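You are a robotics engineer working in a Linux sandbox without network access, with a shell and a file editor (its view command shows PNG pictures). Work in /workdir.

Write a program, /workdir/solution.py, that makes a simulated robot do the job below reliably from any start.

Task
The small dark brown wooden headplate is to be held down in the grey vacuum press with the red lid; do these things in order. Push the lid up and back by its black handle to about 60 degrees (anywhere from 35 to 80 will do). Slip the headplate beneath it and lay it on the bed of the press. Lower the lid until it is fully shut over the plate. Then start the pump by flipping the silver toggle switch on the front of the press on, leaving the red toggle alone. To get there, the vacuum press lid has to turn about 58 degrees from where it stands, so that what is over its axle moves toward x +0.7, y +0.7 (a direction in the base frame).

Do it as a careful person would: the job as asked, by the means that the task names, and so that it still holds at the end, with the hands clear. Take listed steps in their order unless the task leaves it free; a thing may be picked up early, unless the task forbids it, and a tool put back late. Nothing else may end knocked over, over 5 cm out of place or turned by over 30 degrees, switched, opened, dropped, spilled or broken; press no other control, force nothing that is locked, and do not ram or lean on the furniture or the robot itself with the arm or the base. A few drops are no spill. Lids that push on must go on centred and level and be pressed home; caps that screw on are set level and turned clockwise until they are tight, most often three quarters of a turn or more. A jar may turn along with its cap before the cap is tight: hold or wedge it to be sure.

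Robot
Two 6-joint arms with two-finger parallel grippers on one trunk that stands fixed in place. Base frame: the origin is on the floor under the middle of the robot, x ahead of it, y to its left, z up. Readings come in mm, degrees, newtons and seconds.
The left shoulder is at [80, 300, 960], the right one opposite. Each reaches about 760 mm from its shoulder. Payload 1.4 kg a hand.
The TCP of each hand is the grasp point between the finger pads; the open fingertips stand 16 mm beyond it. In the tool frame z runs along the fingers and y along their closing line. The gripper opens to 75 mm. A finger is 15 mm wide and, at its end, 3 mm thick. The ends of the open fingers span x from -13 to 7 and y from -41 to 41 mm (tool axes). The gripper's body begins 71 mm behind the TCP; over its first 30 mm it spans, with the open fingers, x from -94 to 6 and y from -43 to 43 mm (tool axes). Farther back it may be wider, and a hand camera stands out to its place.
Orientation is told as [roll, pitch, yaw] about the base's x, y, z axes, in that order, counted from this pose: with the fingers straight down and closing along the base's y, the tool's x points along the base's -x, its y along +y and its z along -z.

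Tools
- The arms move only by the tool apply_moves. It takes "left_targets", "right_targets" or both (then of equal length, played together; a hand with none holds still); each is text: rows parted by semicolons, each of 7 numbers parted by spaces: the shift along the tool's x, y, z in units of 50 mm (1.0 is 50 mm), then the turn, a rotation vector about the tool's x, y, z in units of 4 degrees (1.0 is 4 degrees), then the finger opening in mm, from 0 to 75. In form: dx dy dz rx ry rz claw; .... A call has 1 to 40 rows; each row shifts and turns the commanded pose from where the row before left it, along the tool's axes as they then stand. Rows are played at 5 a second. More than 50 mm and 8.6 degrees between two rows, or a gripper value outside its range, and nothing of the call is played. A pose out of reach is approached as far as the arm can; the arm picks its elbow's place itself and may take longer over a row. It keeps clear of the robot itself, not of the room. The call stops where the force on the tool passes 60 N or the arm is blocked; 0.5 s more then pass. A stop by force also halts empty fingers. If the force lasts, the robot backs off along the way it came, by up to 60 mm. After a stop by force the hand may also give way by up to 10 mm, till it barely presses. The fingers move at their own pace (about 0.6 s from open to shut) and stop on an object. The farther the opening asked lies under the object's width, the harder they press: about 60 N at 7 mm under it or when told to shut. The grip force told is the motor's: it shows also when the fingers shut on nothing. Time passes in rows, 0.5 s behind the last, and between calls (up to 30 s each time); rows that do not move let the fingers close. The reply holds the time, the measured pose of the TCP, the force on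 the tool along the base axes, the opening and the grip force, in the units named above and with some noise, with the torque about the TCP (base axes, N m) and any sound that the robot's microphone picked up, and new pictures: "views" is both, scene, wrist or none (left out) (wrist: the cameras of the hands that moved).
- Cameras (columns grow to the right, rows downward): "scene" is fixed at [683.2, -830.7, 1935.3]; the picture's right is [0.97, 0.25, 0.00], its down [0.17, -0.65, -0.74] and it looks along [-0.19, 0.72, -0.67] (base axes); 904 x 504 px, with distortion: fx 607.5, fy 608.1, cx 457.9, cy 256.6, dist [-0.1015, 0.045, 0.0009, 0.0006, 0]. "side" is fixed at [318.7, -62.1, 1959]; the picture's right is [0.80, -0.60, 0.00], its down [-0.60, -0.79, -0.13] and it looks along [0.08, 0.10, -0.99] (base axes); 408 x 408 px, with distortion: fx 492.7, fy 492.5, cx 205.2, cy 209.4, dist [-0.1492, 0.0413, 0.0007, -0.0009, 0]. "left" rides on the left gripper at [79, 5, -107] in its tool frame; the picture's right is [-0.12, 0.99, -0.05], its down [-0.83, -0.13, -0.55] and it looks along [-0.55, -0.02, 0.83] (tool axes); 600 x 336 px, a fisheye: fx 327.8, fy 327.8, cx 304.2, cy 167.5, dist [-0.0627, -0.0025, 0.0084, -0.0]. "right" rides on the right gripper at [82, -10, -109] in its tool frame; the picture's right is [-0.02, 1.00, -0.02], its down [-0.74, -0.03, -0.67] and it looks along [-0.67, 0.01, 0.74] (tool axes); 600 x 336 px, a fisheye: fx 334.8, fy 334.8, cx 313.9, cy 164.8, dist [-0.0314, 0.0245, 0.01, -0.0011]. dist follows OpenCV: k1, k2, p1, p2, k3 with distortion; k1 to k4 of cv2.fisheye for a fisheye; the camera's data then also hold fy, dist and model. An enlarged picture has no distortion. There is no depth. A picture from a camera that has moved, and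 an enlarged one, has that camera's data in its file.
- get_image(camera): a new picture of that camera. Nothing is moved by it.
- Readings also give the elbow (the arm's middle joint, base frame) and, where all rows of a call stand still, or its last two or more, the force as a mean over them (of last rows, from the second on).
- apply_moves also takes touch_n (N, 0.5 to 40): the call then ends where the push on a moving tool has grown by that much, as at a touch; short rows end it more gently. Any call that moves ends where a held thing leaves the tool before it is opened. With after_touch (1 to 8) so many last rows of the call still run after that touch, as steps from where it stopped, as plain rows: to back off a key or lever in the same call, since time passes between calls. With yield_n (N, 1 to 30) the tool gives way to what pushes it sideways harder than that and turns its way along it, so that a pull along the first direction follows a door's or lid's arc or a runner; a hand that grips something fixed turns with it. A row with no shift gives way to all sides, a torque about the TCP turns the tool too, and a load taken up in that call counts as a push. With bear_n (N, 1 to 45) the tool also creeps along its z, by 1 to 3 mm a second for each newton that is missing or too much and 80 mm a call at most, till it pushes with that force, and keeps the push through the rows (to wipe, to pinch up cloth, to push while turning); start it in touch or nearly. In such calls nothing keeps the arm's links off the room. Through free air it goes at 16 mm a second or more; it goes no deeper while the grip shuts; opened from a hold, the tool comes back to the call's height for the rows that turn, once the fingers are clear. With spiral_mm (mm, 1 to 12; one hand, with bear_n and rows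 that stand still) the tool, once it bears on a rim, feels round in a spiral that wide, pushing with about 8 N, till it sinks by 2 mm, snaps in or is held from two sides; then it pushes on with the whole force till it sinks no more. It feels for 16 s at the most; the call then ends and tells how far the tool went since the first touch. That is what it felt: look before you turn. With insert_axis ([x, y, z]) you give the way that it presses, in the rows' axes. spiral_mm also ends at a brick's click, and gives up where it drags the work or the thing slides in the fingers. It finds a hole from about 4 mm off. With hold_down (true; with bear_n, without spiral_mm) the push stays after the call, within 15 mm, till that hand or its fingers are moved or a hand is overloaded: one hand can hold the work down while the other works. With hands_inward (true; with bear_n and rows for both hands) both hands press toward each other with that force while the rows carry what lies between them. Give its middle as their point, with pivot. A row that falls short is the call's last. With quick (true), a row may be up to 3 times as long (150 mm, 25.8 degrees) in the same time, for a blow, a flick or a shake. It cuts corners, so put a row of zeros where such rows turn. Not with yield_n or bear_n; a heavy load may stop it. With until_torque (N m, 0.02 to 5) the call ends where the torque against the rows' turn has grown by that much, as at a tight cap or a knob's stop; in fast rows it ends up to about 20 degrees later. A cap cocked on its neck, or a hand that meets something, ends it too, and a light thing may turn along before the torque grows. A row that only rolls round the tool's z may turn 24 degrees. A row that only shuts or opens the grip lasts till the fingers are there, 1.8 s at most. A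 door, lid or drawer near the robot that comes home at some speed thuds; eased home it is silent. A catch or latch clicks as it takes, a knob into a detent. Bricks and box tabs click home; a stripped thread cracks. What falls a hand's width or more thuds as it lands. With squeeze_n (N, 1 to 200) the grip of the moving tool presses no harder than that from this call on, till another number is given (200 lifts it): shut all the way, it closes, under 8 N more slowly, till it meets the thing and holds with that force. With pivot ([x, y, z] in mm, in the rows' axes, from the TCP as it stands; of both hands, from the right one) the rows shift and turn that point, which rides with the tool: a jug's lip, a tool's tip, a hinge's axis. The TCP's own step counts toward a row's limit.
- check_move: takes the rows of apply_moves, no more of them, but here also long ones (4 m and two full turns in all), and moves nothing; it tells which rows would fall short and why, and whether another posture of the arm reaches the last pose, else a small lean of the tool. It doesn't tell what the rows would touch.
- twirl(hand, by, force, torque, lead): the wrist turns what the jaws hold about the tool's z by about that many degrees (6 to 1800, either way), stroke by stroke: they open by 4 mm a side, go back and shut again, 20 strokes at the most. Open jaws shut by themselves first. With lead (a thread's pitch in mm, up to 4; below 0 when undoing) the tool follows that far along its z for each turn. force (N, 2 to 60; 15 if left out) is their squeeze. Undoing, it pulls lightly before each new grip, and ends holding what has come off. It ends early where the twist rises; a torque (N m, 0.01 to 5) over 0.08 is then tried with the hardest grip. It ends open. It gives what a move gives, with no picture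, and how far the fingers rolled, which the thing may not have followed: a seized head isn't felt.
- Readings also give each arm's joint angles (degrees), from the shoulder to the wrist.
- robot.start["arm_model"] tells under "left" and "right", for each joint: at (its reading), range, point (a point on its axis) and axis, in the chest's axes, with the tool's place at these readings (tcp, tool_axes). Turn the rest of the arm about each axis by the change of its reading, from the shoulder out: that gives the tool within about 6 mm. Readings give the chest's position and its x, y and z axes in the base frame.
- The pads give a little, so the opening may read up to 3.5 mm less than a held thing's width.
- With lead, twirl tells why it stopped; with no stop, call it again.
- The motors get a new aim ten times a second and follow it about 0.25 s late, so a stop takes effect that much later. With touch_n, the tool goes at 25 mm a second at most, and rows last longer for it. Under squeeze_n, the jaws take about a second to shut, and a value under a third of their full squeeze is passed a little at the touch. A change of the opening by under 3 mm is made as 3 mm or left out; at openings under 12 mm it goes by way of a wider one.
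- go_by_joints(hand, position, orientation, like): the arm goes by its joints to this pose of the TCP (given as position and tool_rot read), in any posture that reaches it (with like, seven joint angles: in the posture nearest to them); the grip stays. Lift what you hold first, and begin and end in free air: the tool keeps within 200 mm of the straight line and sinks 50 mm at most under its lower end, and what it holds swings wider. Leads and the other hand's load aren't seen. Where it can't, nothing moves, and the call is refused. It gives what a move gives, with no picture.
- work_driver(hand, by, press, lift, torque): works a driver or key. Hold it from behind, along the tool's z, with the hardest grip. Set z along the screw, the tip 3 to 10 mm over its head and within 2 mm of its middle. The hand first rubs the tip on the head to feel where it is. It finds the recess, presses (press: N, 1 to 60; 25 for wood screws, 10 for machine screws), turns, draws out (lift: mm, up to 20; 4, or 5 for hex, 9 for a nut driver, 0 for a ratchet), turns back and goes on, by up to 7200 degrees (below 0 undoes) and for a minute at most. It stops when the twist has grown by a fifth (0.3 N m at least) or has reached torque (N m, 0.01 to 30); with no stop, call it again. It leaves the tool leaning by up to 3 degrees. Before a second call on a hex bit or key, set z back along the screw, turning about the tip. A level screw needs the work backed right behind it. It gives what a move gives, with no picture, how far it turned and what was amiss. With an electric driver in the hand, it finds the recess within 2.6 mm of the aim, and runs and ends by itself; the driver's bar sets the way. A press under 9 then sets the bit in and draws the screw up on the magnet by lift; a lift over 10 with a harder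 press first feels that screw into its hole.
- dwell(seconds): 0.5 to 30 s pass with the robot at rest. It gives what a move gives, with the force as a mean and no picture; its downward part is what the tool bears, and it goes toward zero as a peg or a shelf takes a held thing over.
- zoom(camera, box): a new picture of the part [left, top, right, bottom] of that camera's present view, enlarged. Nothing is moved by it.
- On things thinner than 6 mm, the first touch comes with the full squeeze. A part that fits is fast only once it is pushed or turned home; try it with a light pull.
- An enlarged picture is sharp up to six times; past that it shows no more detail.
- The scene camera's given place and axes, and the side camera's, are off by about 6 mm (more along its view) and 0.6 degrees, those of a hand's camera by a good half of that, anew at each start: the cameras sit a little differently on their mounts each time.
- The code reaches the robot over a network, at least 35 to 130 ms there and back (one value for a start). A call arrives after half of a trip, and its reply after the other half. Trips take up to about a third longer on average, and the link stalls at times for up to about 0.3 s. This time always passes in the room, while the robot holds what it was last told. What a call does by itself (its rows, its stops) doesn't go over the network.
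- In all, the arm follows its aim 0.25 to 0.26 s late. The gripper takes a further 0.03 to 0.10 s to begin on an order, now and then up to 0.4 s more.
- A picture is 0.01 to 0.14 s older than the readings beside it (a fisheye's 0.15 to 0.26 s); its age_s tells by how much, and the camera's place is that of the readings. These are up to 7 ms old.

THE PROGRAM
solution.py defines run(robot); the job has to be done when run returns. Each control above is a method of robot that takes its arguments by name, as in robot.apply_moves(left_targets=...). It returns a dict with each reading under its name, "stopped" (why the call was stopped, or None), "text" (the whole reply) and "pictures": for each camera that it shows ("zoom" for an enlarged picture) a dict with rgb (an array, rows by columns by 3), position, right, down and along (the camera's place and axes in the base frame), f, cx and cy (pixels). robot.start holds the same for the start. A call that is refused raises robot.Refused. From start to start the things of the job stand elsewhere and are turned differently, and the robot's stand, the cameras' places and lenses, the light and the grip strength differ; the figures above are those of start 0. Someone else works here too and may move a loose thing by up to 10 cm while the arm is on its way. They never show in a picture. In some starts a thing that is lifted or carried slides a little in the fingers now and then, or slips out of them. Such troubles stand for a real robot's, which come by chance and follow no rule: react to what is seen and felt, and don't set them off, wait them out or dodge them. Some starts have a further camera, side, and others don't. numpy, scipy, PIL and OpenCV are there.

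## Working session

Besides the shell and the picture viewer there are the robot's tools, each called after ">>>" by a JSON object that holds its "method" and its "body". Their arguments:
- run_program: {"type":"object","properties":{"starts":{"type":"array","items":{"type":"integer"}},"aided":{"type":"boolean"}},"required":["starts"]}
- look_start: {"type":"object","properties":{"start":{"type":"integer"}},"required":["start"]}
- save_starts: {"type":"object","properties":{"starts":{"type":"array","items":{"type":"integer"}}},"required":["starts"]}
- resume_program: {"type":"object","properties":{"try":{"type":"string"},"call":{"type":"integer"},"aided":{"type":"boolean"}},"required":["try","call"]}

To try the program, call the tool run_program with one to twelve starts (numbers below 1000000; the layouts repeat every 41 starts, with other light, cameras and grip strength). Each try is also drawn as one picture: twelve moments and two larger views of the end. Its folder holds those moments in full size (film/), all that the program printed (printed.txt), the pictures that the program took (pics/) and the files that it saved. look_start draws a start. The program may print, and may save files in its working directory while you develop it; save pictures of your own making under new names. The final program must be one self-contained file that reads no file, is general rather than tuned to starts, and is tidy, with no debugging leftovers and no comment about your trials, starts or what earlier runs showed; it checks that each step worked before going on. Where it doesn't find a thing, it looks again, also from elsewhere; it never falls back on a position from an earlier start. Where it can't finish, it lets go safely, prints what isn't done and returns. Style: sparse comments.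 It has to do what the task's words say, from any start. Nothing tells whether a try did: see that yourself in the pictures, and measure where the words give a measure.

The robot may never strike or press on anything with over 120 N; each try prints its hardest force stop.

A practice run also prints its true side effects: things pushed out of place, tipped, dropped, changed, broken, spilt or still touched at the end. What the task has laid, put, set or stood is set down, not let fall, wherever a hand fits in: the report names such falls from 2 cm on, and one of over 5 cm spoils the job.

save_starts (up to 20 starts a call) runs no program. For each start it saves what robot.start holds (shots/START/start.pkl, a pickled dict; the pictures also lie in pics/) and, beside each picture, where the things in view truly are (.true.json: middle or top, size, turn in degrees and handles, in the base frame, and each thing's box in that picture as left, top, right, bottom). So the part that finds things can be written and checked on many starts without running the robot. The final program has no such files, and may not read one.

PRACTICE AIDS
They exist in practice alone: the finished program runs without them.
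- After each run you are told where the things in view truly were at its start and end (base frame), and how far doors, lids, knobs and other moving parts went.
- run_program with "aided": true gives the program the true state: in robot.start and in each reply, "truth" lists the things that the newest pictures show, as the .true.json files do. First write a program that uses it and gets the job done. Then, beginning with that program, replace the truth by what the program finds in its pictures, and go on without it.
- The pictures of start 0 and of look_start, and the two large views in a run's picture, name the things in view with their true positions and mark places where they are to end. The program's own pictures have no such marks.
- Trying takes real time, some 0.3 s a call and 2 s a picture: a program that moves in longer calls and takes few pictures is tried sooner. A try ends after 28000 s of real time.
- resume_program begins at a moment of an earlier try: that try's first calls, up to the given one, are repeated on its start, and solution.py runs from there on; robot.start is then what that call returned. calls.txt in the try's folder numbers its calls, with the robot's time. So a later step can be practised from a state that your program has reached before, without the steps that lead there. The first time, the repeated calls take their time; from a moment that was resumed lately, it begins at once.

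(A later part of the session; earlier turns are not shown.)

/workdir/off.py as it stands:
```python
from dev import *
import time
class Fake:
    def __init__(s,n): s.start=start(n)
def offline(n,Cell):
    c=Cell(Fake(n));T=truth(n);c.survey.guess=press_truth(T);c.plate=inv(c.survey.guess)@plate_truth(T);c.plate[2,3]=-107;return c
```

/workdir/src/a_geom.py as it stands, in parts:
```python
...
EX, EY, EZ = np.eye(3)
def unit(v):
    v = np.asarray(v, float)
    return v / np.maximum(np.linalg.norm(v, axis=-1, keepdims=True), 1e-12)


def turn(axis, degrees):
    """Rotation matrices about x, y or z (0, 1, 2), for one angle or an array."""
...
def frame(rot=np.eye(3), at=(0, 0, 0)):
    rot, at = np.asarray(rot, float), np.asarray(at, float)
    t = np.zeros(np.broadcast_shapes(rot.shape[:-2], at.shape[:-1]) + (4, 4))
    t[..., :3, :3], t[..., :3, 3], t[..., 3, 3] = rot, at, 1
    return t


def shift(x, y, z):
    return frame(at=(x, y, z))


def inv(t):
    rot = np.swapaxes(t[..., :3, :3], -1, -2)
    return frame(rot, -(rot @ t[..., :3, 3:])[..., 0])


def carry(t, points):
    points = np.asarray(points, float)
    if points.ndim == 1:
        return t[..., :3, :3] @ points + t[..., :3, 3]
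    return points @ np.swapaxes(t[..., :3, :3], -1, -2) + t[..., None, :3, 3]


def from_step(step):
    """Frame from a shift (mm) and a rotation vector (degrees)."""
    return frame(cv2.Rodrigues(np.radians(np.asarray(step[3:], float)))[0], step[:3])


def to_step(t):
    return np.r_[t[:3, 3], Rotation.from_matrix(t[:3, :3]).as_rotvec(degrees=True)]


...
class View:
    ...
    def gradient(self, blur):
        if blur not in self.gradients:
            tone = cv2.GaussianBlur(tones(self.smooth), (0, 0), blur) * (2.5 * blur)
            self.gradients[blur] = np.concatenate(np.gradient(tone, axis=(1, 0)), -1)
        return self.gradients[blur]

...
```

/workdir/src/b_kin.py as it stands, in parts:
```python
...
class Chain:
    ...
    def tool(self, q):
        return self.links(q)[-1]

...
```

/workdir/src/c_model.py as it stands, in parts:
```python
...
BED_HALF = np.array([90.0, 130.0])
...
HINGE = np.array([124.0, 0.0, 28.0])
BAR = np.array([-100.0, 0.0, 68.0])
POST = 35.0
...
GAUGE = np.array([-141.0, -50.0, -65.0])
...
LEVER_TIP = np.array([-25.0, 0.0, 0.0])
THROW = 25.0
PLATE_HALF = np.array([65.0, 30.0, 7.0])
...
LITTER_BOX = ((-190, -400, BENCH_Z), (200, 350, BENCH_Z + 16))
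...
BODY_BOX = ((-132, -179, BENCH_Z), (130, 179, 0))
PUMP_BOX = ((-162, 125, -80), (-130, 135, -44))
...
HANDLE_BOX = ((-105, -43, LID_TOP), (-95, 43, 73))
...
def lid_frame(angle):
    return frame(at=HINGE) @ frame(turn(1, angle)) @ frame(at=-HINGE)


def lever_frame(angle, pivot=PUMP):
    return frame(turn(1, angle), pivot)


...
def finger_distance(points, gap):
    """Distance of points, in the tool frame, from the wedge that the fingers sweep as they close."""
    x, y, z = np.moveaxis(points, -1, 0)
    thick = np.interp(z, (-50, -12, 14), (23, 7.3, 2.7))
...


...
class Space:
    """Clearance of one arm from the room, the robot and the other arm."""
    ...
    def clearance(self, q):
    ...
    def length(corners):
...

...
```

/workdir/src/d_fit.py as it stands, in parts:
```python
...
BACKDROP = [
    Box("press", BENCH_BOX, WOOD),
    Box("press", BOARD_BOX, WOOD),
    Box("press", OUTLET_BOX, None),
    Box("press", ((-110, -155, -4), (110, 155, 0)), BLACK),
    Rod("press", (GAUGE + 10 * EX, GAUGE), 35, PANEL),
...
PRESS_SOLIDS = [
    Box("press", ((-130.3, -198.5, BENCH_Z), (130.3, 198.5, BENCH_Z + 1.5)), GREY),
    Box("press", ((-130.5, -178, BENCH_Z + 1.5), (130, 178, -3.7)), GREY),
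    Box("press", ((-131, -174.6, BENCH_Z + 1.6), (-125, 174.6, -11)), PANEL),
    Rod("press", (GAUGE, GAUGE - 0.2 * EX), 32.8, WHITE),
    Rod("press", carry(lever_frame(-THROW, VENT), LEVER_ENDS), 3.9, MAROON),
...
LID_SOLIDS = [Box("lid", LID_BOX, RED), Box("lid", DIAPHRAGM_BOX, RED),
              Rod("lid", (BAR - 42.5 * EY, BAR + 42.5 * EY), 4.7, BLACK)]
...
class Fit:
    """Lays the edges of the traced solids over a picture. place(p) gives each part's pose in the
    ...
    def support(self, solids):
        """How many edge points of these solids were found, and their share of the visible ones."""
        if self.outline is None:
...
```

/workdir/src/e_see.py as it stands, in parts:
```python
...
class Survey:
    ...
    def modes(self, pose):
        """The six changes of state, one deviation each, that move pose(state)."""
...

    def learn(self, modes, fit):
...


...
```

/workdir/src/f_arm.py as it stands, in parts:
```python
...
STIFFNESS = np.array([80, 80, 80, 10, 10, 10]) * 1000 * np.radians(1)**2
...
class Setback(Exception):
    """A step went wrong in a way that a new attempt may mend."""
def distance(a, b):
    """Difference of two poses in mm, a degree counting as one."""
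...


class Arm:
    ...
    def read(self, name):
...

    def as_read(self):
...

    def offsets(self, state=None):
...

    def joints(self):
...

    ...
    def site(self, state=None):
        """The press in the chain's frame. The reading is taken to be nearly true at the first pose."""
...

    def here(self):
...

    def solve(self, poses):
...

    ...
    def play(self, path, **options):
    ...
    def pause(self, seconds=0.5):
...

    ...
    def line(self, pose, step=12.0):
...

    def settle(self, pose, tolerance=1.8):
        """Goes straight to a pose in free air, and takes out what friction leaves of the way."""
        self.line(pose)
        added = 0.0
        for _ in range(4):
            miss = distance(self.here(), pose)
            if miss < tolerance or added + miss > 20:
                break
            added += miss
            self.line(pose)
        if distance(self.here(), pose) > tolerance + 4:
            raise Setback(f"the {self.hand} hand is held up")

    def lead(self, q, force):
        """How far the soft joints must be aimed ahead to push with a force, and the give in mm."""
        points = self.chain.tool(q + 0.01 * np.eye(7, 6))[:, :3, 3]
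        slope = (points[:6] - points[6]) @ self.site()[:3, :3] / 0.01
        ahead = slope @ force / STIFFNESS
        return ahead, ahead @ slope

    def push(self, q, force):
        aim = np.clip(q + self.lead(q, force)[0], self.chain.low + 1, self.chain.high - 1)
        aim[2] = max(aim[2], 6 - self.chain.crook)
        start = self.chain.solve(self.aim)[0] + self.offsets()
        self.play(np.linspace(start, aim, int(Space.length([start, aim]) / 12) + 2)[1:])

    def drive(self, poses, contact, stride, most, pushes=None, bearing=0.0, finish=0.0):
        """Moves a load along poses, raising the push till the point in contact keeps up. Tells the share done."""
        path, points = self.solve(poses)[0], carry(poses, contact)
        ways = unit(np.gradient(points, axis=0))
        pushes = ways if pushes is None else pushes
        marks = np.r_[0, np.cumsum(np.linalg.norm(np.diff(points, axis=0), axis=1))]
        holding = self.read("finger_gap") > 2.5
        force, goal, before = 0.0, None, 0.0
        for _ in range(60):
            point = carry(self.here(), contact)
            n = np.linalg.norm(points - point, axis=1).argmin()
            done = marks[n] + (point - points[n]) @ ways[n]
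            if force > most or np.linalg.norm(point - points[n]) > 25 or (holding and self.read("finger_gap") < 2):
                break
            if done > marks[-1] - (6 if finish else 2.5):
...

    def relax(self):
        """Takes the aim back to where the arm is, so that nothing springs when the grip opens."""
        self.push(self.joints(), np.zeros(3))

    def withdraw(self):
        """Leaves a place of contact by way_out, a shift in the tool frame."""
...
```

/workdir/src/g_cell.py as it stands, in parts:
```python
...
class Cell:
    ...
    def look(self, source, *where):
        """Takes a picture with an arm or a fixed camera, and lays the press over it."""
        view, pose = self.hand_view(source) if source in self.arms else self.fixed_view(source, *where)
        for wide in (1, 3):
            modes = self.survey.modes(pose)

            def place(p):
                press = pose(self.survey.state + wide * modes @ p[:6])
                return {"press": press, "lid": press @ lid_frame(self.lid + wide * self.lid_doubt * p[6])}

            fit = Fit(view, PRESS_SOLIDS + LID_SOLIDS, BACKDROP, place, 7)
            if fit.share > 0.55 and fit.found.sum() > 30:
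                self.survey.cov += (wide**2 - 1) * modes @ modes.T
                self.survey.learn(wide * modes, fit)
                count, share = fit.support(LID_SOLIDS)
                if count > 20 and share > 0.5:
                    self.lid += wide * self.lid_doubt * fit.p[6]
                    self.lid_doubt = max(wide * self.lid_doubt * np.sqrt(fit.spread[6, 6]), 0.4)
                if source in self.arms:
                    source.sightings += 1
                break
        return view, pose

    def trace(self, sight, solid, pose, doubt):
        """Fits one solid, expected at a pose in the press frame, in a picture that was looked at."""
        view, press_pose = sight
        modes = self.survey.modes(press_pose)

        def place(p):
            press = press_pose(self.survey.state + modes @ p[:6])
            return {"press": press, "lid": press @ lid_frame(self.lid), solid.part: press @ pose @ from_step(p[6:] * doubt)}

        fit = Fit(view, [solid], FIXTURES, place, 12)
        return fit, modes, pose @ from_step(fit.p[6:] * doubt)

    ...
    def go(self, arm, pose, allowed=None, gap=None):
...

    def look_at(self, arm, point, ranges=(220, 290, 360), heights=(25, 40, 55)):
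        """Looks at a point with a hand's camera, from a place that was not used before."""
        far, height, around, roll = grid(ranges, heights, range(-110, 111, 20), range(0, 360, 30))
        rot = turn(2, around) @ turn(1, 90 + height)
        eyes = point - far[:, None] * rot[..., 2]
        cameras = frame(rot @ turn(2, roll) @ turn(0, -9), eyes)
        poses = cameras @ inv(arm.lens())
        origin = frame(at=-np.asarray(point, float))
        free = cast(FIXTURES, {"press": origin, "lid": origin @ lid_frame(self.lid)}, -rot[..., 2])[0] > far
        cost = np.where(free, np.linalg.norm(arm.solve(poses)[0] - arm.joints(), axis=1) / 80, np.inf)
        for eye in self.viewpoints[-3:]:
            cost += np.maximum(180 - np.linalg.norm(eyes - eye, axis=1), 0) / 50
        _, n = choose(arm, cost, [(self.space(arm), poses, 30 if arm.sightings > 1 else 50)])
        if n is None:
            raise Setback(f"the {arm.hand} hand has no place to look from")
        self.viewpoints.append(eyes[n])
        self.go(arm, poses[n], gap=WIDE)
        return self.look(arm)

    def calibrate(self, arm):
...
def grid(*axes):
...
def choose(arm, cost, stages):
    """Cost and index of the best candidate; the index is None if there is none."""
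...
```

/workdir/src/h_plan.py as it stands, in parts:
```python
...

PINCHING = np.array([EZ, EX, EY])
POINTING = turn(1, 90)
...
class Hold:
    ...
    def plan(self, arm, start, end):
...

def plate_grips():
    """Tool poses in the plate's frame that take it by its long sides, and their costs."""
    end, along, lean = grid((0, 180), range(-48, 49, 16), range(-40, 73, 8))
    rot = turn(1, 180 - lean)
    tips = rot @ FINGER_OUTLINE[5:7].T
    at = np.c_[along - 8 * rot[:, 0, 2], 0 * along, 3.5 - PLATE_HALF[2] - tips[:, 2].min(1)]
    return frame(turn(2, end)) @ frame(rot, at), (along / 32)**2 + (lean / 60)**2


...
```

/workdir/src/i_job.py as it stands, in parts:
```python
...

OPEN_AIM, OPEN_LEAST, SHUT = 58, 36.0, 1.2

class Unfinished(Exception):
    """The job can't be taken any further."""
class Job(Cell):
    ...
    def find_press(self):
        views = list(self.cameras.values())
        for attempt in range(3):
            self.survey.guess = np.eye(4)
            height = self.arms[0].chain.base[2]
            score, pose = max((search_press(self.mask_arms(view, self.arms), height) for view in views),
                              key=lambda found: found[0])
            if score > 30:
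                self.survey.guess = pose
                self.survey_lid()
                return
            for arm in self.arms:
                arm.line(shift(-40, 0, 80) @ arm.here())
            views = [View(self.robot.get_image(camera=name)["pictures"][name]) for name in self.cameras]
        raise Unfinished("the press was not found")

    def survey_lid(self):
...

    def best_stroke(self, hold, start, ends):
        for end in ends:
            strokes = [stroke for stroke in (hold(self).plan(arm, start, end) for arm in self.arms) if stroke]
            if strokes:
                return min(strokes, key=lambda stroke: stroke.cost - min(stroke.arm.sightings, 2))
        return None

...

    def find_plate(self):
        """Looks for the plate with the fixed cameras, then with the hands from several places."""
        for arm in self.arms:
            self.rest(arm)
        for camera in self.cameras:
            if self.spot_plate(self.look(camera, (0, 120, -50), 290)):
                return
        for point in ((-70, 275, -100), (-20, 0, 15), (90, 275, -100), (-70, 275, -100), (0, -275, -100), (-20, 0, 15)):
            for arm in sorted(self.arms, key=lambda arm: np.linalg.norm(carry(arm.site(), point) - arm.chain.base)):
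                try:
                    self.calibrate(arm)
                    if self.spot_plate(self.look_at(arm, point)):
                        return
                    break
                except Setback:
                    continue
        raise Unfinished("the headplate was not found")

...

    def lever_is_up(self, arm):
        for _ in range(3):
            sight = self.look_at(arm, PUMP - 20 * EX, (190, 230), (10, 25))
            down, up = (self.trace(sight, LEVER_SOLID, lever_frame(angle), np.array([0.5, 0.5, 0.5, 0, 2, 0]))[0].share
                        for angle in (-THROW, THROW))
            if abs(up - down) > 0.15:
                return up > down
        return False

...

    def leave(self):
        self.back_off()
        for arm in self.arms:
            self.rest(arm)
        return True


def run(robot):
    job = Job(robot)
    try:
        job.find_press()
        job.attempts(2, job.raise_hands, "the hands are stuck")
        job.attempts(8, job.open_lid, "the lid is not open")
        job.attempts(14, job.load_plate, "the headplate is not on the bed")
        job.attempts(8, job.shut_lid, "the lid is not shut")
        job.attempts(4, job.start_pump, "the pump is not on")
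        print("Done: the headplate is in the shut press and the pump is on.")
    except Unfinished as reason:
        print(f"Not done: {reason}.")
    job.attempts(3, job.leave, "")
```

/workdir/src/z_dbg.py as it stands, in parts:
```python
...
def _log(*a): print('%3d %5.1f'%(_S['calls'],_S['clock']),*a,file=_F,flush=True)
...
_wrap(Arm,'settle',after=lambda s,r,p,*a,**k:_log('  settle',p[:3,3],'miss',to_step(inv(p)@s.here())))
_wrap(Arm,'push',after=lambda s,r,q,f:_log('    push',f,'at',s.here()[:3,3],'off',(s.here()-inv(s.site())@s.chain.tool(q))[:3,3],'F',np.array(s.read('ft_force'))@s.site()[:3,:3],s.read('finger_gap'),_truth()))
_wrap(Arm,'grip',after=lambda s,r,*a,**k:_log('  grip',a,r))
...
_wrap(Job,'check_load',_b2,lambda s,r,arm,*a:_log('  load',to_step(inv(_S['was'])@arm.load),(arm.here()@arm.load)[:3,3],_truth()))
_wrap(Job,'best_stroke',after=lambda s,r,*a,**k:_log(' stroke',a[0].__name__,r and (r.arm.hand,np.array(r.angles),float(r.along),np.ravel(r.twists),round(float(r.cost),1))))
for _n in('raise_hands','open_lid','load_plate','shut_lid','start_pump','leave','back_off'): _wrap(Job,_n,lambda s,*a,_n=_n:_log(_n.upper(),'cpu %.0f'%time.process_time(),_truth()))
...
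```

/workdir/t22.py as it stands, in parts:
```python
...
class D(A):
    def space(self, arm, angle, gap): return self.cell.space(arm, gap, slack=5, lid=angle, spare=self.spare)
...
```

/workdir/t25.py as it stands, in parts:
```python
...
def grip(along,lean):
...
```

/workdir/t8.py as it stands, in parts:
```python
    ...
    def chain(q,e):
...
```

```bash
cd /workdir && export OMP_NUM_THREADS=1 && cat > t24.py <<'E'
from t25 import *
s=int(sys.argv[1]);c=offline(s,Cell);c.lid=37
for up in (11,22):
  for arm in c.arms:
    for lean in range(-48,85,6):
        x,y,yaw=grid(range(-96,0,6),range(-20,141,10),range(-120,60,6))
        poses=frame(turn(2,yaw),np.c_[x,y,0*x+7+up])@grip(0,lean)
        if lean<0: poses=frame(turn(2,yaw+180),np.c_[x,y,0*x+7+up])@grip(0,lean)
        best=None
        for along in(-48,-32,0):
            ctr=np.c_[x,y]-along*turn(2,yaw)[:,:2,0]
            out=np.abs(ctr)+(np.abs(turn(2,yaw))@PLATE_HALF)[:,:2]-BED_HALF
            cost=np.where(out.max(1)<13,out.max(1).clip(-8)+100+abs(along)/10,np.inf)
            sp=[LITTER_BOX]
            st=[(c.space(arm, 75, None, 1000, spare=sp), poses, 7),(c.space(arm, 75, None, spare=sp+[BODY_BOX]), poses, 5),(c.space(arm, 75, None, spare=sp), shift(0,0,33-up)@poses, 5)]
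            k,n=choose(arm,cost,st)
            if n is not None and (best is None or k<best[0]): best=(round(k),along,ctr[n].round(),yaw[n],out[n].max().round(),[round(st[2][0].clearance(arm.solve(shift(0,0,h)@poses[n])[0])) for h in(0,22,44)])
        if best: print(s,up,arm.hand[0],lean,*best)
E
python t24.py 4 > o1.txt & python t24.py 8 > o2.txt; wait; cat o1.txt o2.txt
```

```text
4 11 r 66 101 -48 [-12.  90.] 0.0 -10.0 [8, 8, -3]
4 11 r 72 99 -32 [-10.  80.] 0.0 -15.0 [6, 5, -5]
4 22 l 72 112 -48 [-22.  70.] -24.0 4.0 [6, -1, -10]
4 22 l 78 101 -48 [-8. 65.] -18.0 -11.0 [7, 2, -8]
4 22 r 60 113 -48 [-30.  90.] 0.0 5.0 [13, 11, 14]
4 22 r 66 99 -48 [-18.  90.] 0.0 -7.0 [15, 9, 4]
4 22 r 72 98 -32 [-16.  90.] 0.0 -9.0 [14, 4, -4]
4 22 r 78 97 -32 [-4. 80.] 0.0 -20.0 [12, 4, -7]
8 22 l 60 112 -48 [-24.  95.] -6.0 2.0 [8, 3, -2]
8 22 l 66 104 -48 [-18.  85.] -6.0 -4.0 [13, 5, -1]
8 22 l 72 98 -48 [-12.  90.] 0.0 -10.0 [13, 15, 7]
8 22 l 78 97 -32 [-4. 80.] 0.0 -20.0 [12, 4, -7]
```

```bash
cd /workdir && export OMP_NUM_THREADS=1 && cp -r src src_v1 && python - <<'E'
import re
s=open('src/h_plan.py').read()
a=s.index('PINCHING =');b=s.index('def plate_grips')
s=s[:a]+'''NOTCH_GAP = 7.0
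NOTCH = np.array([0.75, 0.0, 19.6])
RETREAT = np.array([0.0, 0.0, -30.0])
Stroke = collections.namedtuple("Stroke", "cost arm first last")


def notch_poses(setting):
    """Tool poses that seat the handle's bar in the notch between the nearly shut fingertips.
    A setting is the lid's angle, the place along the bar, and the hand's pitch, yaw and roll."""
    angle, along, pitch, yaw, roll = np.moveaxis(setting, -1, 0)
    rot = turn(2, yaw) @ turn(1, 90) @ turn(2, roll)
    corner = 6.25 * np.abs(rot[..., 1, 2]) + 3.6 * (1 - rot[..., 0, 2])
    seat = frame(rot, np.stack([-corner, along, 0 * along], -1) - rot @ NOTCH)
    return frame(turn(1, pitch), carry(lid_frame(angle), BAR)) @ seat


def rate_notch(cell, arm, settings, opening, free):
    """Costs and stages of settings at one angle of the lid; free adds the way to and from the bar."""
    angle, along, pitch, yaw, roll = settings.T
    poses = [notch_poses(settings) @ frame(at=back * RETREAT) for back in ((0, 0.5, 1) if free else (0,))]
    posts = carry(lid_frame(angle[0]), [(BAR[0], y, z) for y in (-POST, POST) for z in (44, 52, 60)])
    room = finger_distance(carry(inv(np.array(poses)), posts), NOTCH_GAP).min((0, -1)) - 3.6
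    slant = np.abs(angle - pitch + (-45 if opening else 15))
    cost = (slant / 28)**2 + (yaw / 40)**2 + (along / 24)**2
    good = (room > 1) & (slant < 58) & (yaw * np.sign(roll) < 40)
    space = cell.space(arm, NOTCH_GAP, slack=5, lid=angle[0], spare=[HANDLE_BOX])
    return np.where(good, cost, np.inf), [(space, pose, 7) for pose in poses]


def plan_stroke(cell, arm, start, end):
    """The best way for an arm to swing the lid between two angles, or None."""
    opening = end > start
    tops = np.column_stack(grid([max(start, end)], range(-24, 25, 8), range(-12, 81, 3), range(-70, 71, 5), (-90, 90)))
    top_costs, top_stages = rate_notch(cell, arm, tops, opening, True)
    changes = np.column_stack(grid([-abs(end - start)], [0], range(-70, 21, 5), range(-50, 51, 10), [0]))
    strokes = []
    for _ in range(3):
        top_cost, n = choose(arm, top_costs, top_stages)
        if n is None:
            break
        rated = [rate_notch(cell, arm, tops[n] + share * changes, opening, share == 1) for share in (1, 0.7, 0.4, 0.2)]
        costs = np.mean([costs for costs, _ in rated], 0) + np.abs(changes[:, 3]) / 50
        cost, m = choose(arm, costs, [stage for _, stages in rated for stage in stages])
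        if m is not None:
            strokes.append(Stroke(top_cost + cost, arm, *[tops[n], tops[n] + changes[m]][::-1 if opening else 1]))
        top_costs[np.linalg.norm((tops - tops[n])[:, 2:], axis=1) < 25] = np.inf
    return min(strokes, key=lambda stroke: stroke.cost, default=None)


def plan_flipping(cell, arm):
    """Cost, tool pose and point of contact for lifting the pump's lever on the side of the shut fingers."""
    side, yaw, pitch, roll = grid((-1, 1), range(-100, 61, 8), range(-16, 41, 4), range(-30, 31, 6))
    rot = turn(2, yaw) @ turn(1, 90 + pitch) @ turn(2, 90 * side + roll)
    face, contact = (np.array(v) * np.c_[side**2, side, side**2] for v in ((-0.12, 1, 0.17), (-5, 9, 4)))
    poses = frame(rot, carry(lever_frame(-THROW), LEVER_TIP)) @ frame(at=-contact)
    tilt = np.degrees(np.arccos(unit((rot @ face[..., None])[..., 0]) @ turn(1, -10)[:, 2]))
    give = arm.lead(arm.solve(poses)[0], EZ)[1][:, 2]
    space = cell.space(arm, 0, slack=5, spare=[PUMP_BOX, LITTER_BOX])
    stages = [(space, shift(x, 0, z) @ poses, 10) for x, z in ((0, 0), (0, -8), (-35, -8), (0, 30))]
    cost, n = choose(arm, np.where(tilt < 50, (tilt / 15)**2 + give / 2, np.inf), stages)
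    return (cost, None, None) if n is None else (cost, poses[n], contact[n])


'''+s[b:]
open('src/h_plan.py','w').write(s)

s=open('src/f_arm.py').read()
a=s.index('    def settle');b=s.index('    def relax')
s=s[:a]+'''    def settle(self, pose, tolerance=1.8):
        """Goes straight to a pose in free air, and takes out what friction leaves of the way."""
        self.line(pose)
        added = np.zeros(6)
        for attempt in range(8):
            miss = to_step(inv(self.here()) @ pose)
            added += miss
            if np.linalg.norm(miss) < tolerance + 0.25 * attempt or np.linalg.norm(added) > 30:
                break
            self.line(pose)
        if distance(self.here(), pose) > tolerance + 4:
            self.line(self.here() @ from_step(miss - added))
            raise Setback(f"the {self.hand} hand is held up")

    def lead(self, q, force):
        """How far the soft joints must be aimed ahead to push with a force, and the give in mm."""
        points = self.chain.tool(q[..., None, :] + 0.01 * np.eye(7, 6))[..., :3, 3]
        slope = (points[..., :6, :] - points[..., 6:, :]) @ self.site()[:3, :3] / 0.01
        ahead = slope @ force / STIFFNESS
        return ahead, (ahead[..., None] * slope).sum(-2)

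    def push(self, q, force, pace=12.0):
        aim = np.clip(q + self.lead(q, force)[0], self.chain.low + 1, self.chain.high - 1)
        aim[2] = max(aim[2], 6 - self.chain.crook)
        start = self.chain.solve(self.aim)[0] + self.offsets()
        self.play(np.linspace(start, aim, int(Space.length([start, aim]) / pace) + 2)[1:])

    def drive(self, poses, contact, stride, most, bearing=np.zeros(3), stray=25.0, finish=0.0):
        """Moves a load along poses, raising the push till the point in contact keeps up. The tool also bears
        across its way, and with finish it eases up to the end and presses home. Tells the share done."""
        path, points = self.solve(poses)[0], carry(poses, contact)
        ways, bearing = unit(np.gradient(points, axis=0)), np.broadcast_to(bearing, points.shape)
        marks = np.r_[0, np.cumsum(np.linalg.norm(np.diff(points, axis=0), axis=1))]
        force, goal, before = 0.0, None, 0.0
        for _ in range(70):
            point = carry(self.here(), contact)
            n = np.linalg.norm(points - point, axis=1).argmin()
            done = marks[n] + (point - points[n]) @ ways[n]
            if np.linalg.norm(np.cross(point - points[n], ways[n])) > stray:
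                raise Setback(f"the {self.hand} hand slipped off")
            if force > most or done > marks[-1] - 2:
                break
            if goal is not None:
                give = max(self.lead(path[n], ways[n])[1] @ ways[n], 1.0)
                change = np.clip(0.7 * (marks[goal] - done) / give, -3, 3)
                force += max(change, 0.4) if done < before + 1 else change
            if finish and force > finish and done > marks[-1] - 8:
                break
            step = np.clip(0.45 * (marks[-1] - done), 4, stride) if finish else stride
            goal, before = min(np.searchsorted(marks, done + step), len(marks) - 1), done
            self.push(path[goal], force * ways[goal] + bearing[goal], 12 * step / stride)
        if finish and done > marks[-1] - 8:
            self.push(path[-1], finish * ways[-1] + bearing[-1], 4)
        self.relax()
        return done / marks[-1]

'''+s[b:]
open('src/f_arm.py','w').write(s)

s=open('src/g_cell.py').read()
a=s.index('        for wide in (1, 3):');b=s.index('    def trace')
s=s[:a]+'''        modes, fits = self.survey.modes(pose), []
        for wide, lid, doubt in ((1, self.lid, self.lid_doubt), (1, 0, 1), (1, 45, 10), (3, self.lid, 3)):

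            def place(p):
                press = pose(self.survey.state + wide * modes @ p[:6])
                return {"press": press, "lid": press @ lid_frame(lid + doubt * p[6])}

            fit = Fit(view, PRESS_SOLIDS + LID_SOLIDS, BACKDROP, place, 7)
            fits.append((fit.score - 6 * bool(fits), fit, wide, lid, doubt))
            if fit.share > 0.75:
                break
        _, fit, wide, lid, doubt = max(fits, key=lambda found: found[0])
        if fit.share > 0.55 and fit.found.sum() > 30:
            self.survey.cov += (wide**2 - 1) * modes @ modes.T
            self.survey.learn(wide * modes, fit)
            count, share = fit.support(LID_SOLIDS)
            if count > 20 and share > 0.5:
                self.lid, self.lid_doubt = lid + doubt * fit.p[6], max(doubt * np.sqrt(fit.spread[6, 6]), 0.4)
            if source in self.arms:
                source.sightings += 1
        return view, pose

'''+s[b:]
open('src/g_cell.py','w').write(s)

s=open('src/i_job.py').read()
a=s.index('    def best_stroke');b=s.index('    def find_plate')
s=s[:a]+'''    def best_stroke(self, ends):
        for end in ends:
            strokes = [stroke for stroke in (plan_stroke(self, arm, self.lid, end) for arm in self.arms) if stroke]
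            if strokes:
                return min(strokes, key=lambda stroke: stroke.cost - min(stroke.arm.sightings, 2))
        return None

    def seat_bar(self, arm, setting, bias):
        """Brings the fingertips against the bar, and tells the setting at the lid's angle as now seen."""
        def seat(back):
            setting[0] = max(self.lid, 0)
            return shift(0, 0, bias) @ notch_poses(setting) @ frame(at=back * RETREAT)

        self.go(arm, seat(1), gap=NOTCH_GAP)
        arm.settle(seat(1), 3)
        self.look(arm)
        arm.way_out = RETREAT
        for _ in range(4):
            arm.settle(seat(0.5), 2)
            self.look(arm)
            arm.settle(seat(0.25), 1.2)
            arm.line(seat(-0.05), 4)
            if abs((inv(seat(0)) @ arm.here())[1, 3]) < 2.2:
                arm.aim = arm.as_read()
                return setting
        raise Setback("the fingertips missed the handle")

    def swing_lid(self, ends):
        """Swings the lid by its handle to the first of the angles that is in reach. Tells whether one was."""
        stroke = self.best_stroke(ends)
        if stroke is None:
            return False
        arm, opening = stroke.arm, stroke.last[0] > stroke.first[0]
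        if arm.sightings < 2:
            self.calibrate(arm)
            return True
        settings = np.linspace(self.seat_bar(arm, stroke.first, -0.8 if opening else 0.8), stroke.last, 120)
        poses = notch_poses(settings)
        inward = unit((HINGE - carry(poses, NOTCH)) * [1, 0, 1])
        arm.push(arm.joints(), 2 * unit(turn(1, settings[0, 2])[:, 0] + inward[0]))
        self.lid_doubt = 8.0
        share = arm.drive(poses, NOTCH, 16, 30, (5 if opening else 3.5) * inward, 11, 0 if opening else 2.5)
        self.lid, self.lid_doubt = settings[0, 0] + share * (settings[-1, 0] - settings[0, 0]), 2.0
        arm.withdraw()
        self.look(arm)
        return True

    def open_lid(self):
        self.survey_lid()
        if self.lid > OPEN_AIM - 6:
            return True
        ends = [end for end in OPEN_ENDS if end > self.lid + 3 * (self.lid > OPEN_LEAST)]
        return not self.swing_lid(ends) and self.lid > OPEN_LEAST

    def shut_lid(self):
        self.survey_lid()
        if self.lid < SHUT:
            return True
        self.swing_lid([0])
        return False

'''+s[b:]
a=s.index('    def lever_is_up');b=s.index('    def leave')
s=s[:a]+'''    def gauge_shows_vacuum(self, arm):
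        for _ in range(3):
            view, pose = self.look_at(arm, GAUGE - 3 * EX, (170, 210), (5, 20), range(-40, 41, 10))
            needle = read_gauge(view, pose(self.survey.state))
            if needle is not None and needle > 30:
                return True
            arm.pause(3)
        return False

    def start_pump(self):
        plans = [(*plan_flipping(self, arm), arm) for arm in self.arms]
        _, pose, contact, arm = min(plans, key=lambda plan: plan[0] - min(plan[3].sightings, 2) / 2)
        if pose is None:
            raise Unfinished("the pump's switch is out of reach")
        self.calibrate(arm)
        self.go(arm, shift(-35, 0, -8) @ pose, gap=0)
        arm.way_out = -40 * pose[0, :3]
        for x in (-35, -15):
            arm.settle(shift(x, 0, -8) @ pose, 2.5)
            self.look(arm)
        arm.settle(shift(0, 0, -6) @ pose)
        arm.line(pose)
        arm.aim = arm.as_read()
        arm.drive(frame(at=np.linspace(0, [-3, 0, 21], 20)) @ pose, contact, 14, 45, stray=15)
        arm.withdraw()
        return self.gauge_shows_vacuum(arm)

'''+s[b:]
s=s.replace("OPEN_AIM, OPEN_LEAST, SHUT = 58, 36.0, 1.2","OPEN_AIM, OPEN_LEAST, SHUT = 58, 35.5, 1.2\nOPEN_ENDS = (OPEN_AIM, 55, 52, 49, 46, 44, 42, 40, 38, 37, 36)")
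s=s.replace("                self.survey_lid()\n                return\n","                return\n")
s=s.replace("        job.find_press()\n","        job.find_press()\n        job.survey_lid()\n")
open('src/i_job.py','w').write(s)

s=open('src/g_cell.py').read()
s=s.replace("heights=(25, 40, 55)):","heights=(25, 40, 55), bearings=range(-110, 111, 20)):").replace("grid(ranges, heights, range(-110, 111, 20), range","grid(ranges, heights, bearings, range")
open('src/g_cell.py','w').write(s)

s=open('src/e_see.py').read()
s+='''

def read_gauge(view, press):
    """How many degrees the gauge's needle stands from its zero, or None if it isn't made out."""
    return None
'''
open('src/e_see.py','w').write(s)
s=open('src/z_dbg.py').read()
s=s.replace("_log(' stroke',a[0].__name__,r and (r.arm.hand,np.array(r.angles),float(r.along),np.ravel(r.twists),round(float(r.cost),1)))","_log(' stroke',*(r and (r.arm.hand,r.first,r.last,round(float(r.cost),1)) or [None]))")
s=s.replace("after=lambda s,r,q,f:_log('    push'","after=lambda s,r,q,f,*a:_log('    push'")
open('src/z_dbg.py','w').write(s)
E
cat > t20.py <<'E'
from off import *
from i_job import *
for s in map(int,sys.argv[1:]):
    c=offline(s,Job);o=[s];t=time.time()
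    k=c.best_stroke(OPEN_ENDS)
    if k:
        o+=[k.arm.hand[0],k.first.astype(int),k.last.astype(int),round(k.cost,1)];c.lid=k.last[0]
        k=c.best_stroke([0]);o+=['|']+([k.arm.hand[0],k.first.astype(int),k.last.astype(int),round(k.cost,1)] if k else [])
    print(*o,round(time.time()-t,1))
E
python t20.py `seq 0 14` > o1.txt & python t20.py `seq 15 29` > o2.txt; wait; cat o1.txt o2.txt
```

```text
0 l [  0  16  -4 -30  90] [ 55  16  36 -60  90] 13.5 | l [ 55  16  42 -65  90] [  0  16  37 -35  90] 11.2 0.3
1 l [  0  16 -10 -55  90] [ 52  16  30 -55  90] 12.5 | l [ 52  16  30 -55  90] [  0  16  35 -15  90] 11.7 0.3
2 r [ 0  0 -3  0 90] [58  0 27  0 90] 6.8 | r [58  0 27  0 90] [ 0  0 47  0 90] 7.5 0.4
3 l [  0  16  -5 -15  90] [ 58  16  30 -45  90] 10.8 | l [ 58  16  33 -50  90] [  0  16  53 -20  90] 10.0 0.3
4 r [  0  16 -14   0 -90] [ 38  16   6   0 -90] 9.7 | r [ 38  16   6   0 -90] [  0  16  26   0 -90] 11.1 0.7
5 l [  0   0  -4 -25  90] [ 58   0  36 -25  90] 6.1 | l [ 58   8  51 -50  90] [  0   8  21 -20  90] 4.5 0.4
6 l [  0  16  -1 -40  90] [ 58  16  39 -60  90] 13.3 | l [ 58  24  69 -70  90] [  0  24  14 -40  90] 8.6 0.2
7 r [ 0 -8 -4 -5 90] [55 -8 21 -5 90] 8.2 | r [55 -8 21 -5 90] [ 0 -8 41 -5 90] 9.6 0.4
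8 l [  0  16  -8 -10  90] [ 38  16  12 -50  90] 11.8 | l [ 38  16  12 -50  90] [  0  16  27 -30  90] 12.3 0.6
9 r [  0   0  -4   5 -90] [ 55   0  21   5 -90] 7.3 | r [ 55   0  21   5 -90] [  0   0  41   5 -90] 8.7 0.4
10 r [  0   0  -3  10 -90] [ 58   0  27  10 -90] 6.8 | r [ 58   0  27  10 -90] [  0   0  47  10 -90] 7.4 0.3
11 r [  0   0  -6   5 -90] [ 58   0  24   5 -90] 7.8 | r [ 58   0  24   5 -90] [  0   0  44   5 -90] 9.2 0.3
12 r [  0   0  -6 -10  90] [ 58   0  24 -10  90] 7.3 | r [ 58   0  24 -10  90] [  0   0  44 -10  90] 8.7 0.3
13 r [ 0 -8 -6 -5 90] [58 -8 24 -5 90] 7.6 | r [58 -8 24 -5 90] [ 0 -8 39  5 90] 9.2 0.3
14 r [  0   8  -4   5 -90] [ 55   8  21   5 -90] 8.4 | r [ 55   8  21   5 -90] [  0   8  41   5 -90] 9.8 0.4
15 l [  0   8  -4 -25  90] [ 58   8  36 -45  90] 8.9 | l [ 58  16  60 -65  90] [  0  16  20 -15  90] 6.4 0.3
16 l [  0   8  -3 -10  90] [ 58   8  27 -30  90] 8.5 | l [ 58  16  39 -50  90] [  0  16  39 -20  90] 8.0 0.3
17 r [  0   0  -3  10 -90] [ 58   0  27  10 -90] 6.8 | r [ 58   0  27  10 -90] [  0   0  47  10 -90] 7.4 0.4
18 r [  0   8  -1   5 -90] [ 58   8  24   5 -90] 8.0 | r [ 58   8  24   5 -90] [  0   8  44   5 -90] 9.2 0.3
19 l [  0  16  -4 -25  90] [ 58  16  36 -55  90] 13.3 | l [ 58  16  45 -65  90] [  0  16  45 -25  90] 11.3 0.2
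20 r [  0   0  -5 -10  90] [ 49   0  15 -10  90] 7.3 | r [ 49   0  15 -10  90] [  0   0  35 -10  90] 8.8 0.5
21 r [  0   0  -1   5 -90] [ 58   0  24   5 -90] 8.1 | r [ 58   0  24   5 -90] [  0   0  44   5 -90] 9.4 0.3
22 r [  0   0  -1  10 -90] [ 58   0  24  10 -90] 7.4 | r [ 58   0  24  10 -90] [  0   0  44  10 -90] 8.7 0.3
23 r [  0   0  -7 -10  90] [ 52   0  18 -10  90] 8.6 | r [ 52   0  18 -10  90] [  0   0  38 -10  90] 10.1 0.4
24 l [  0  16  -1 -10  90] [ 49  16  24 -50  90] 12.8 | l [ 49  16  27 -55  90] [  0  16  42 -45  90] 12.6 0.4
25 r [ 0  0  8  0 90] [58  0 33  0 90] 6.1 | r [58  0 33  0 90] [ 0  0 53  0 90] 5.1 0.4
26 r [  0   0  -4 -10  90] [ 55   0  21 -10  90] 7.4 | r [ 55   0  21  10 -90] [  0   0  41  10 -90] 8.7 0.4
27 r [ 0  0 -3 -5 90] [58  0 27 -5 90] 6.7 | r [58  0 27 -5 90] [ 0  0 47 -5 90] 7.4 0.4
28 r [  0   0  -1   5 -90] [ 58   0  24   5 -90] 9.3 | r [ 58   0  24   5 -90] [  0   0  44   5 -90] 10.5 0.3
29 l [  0  16  -1 -30  90] [ 58  16  39 -60  90] 14.2 | l [ 58  24  54 -70  90] [  0  24  29 -30  90] 11.3 0.2
```

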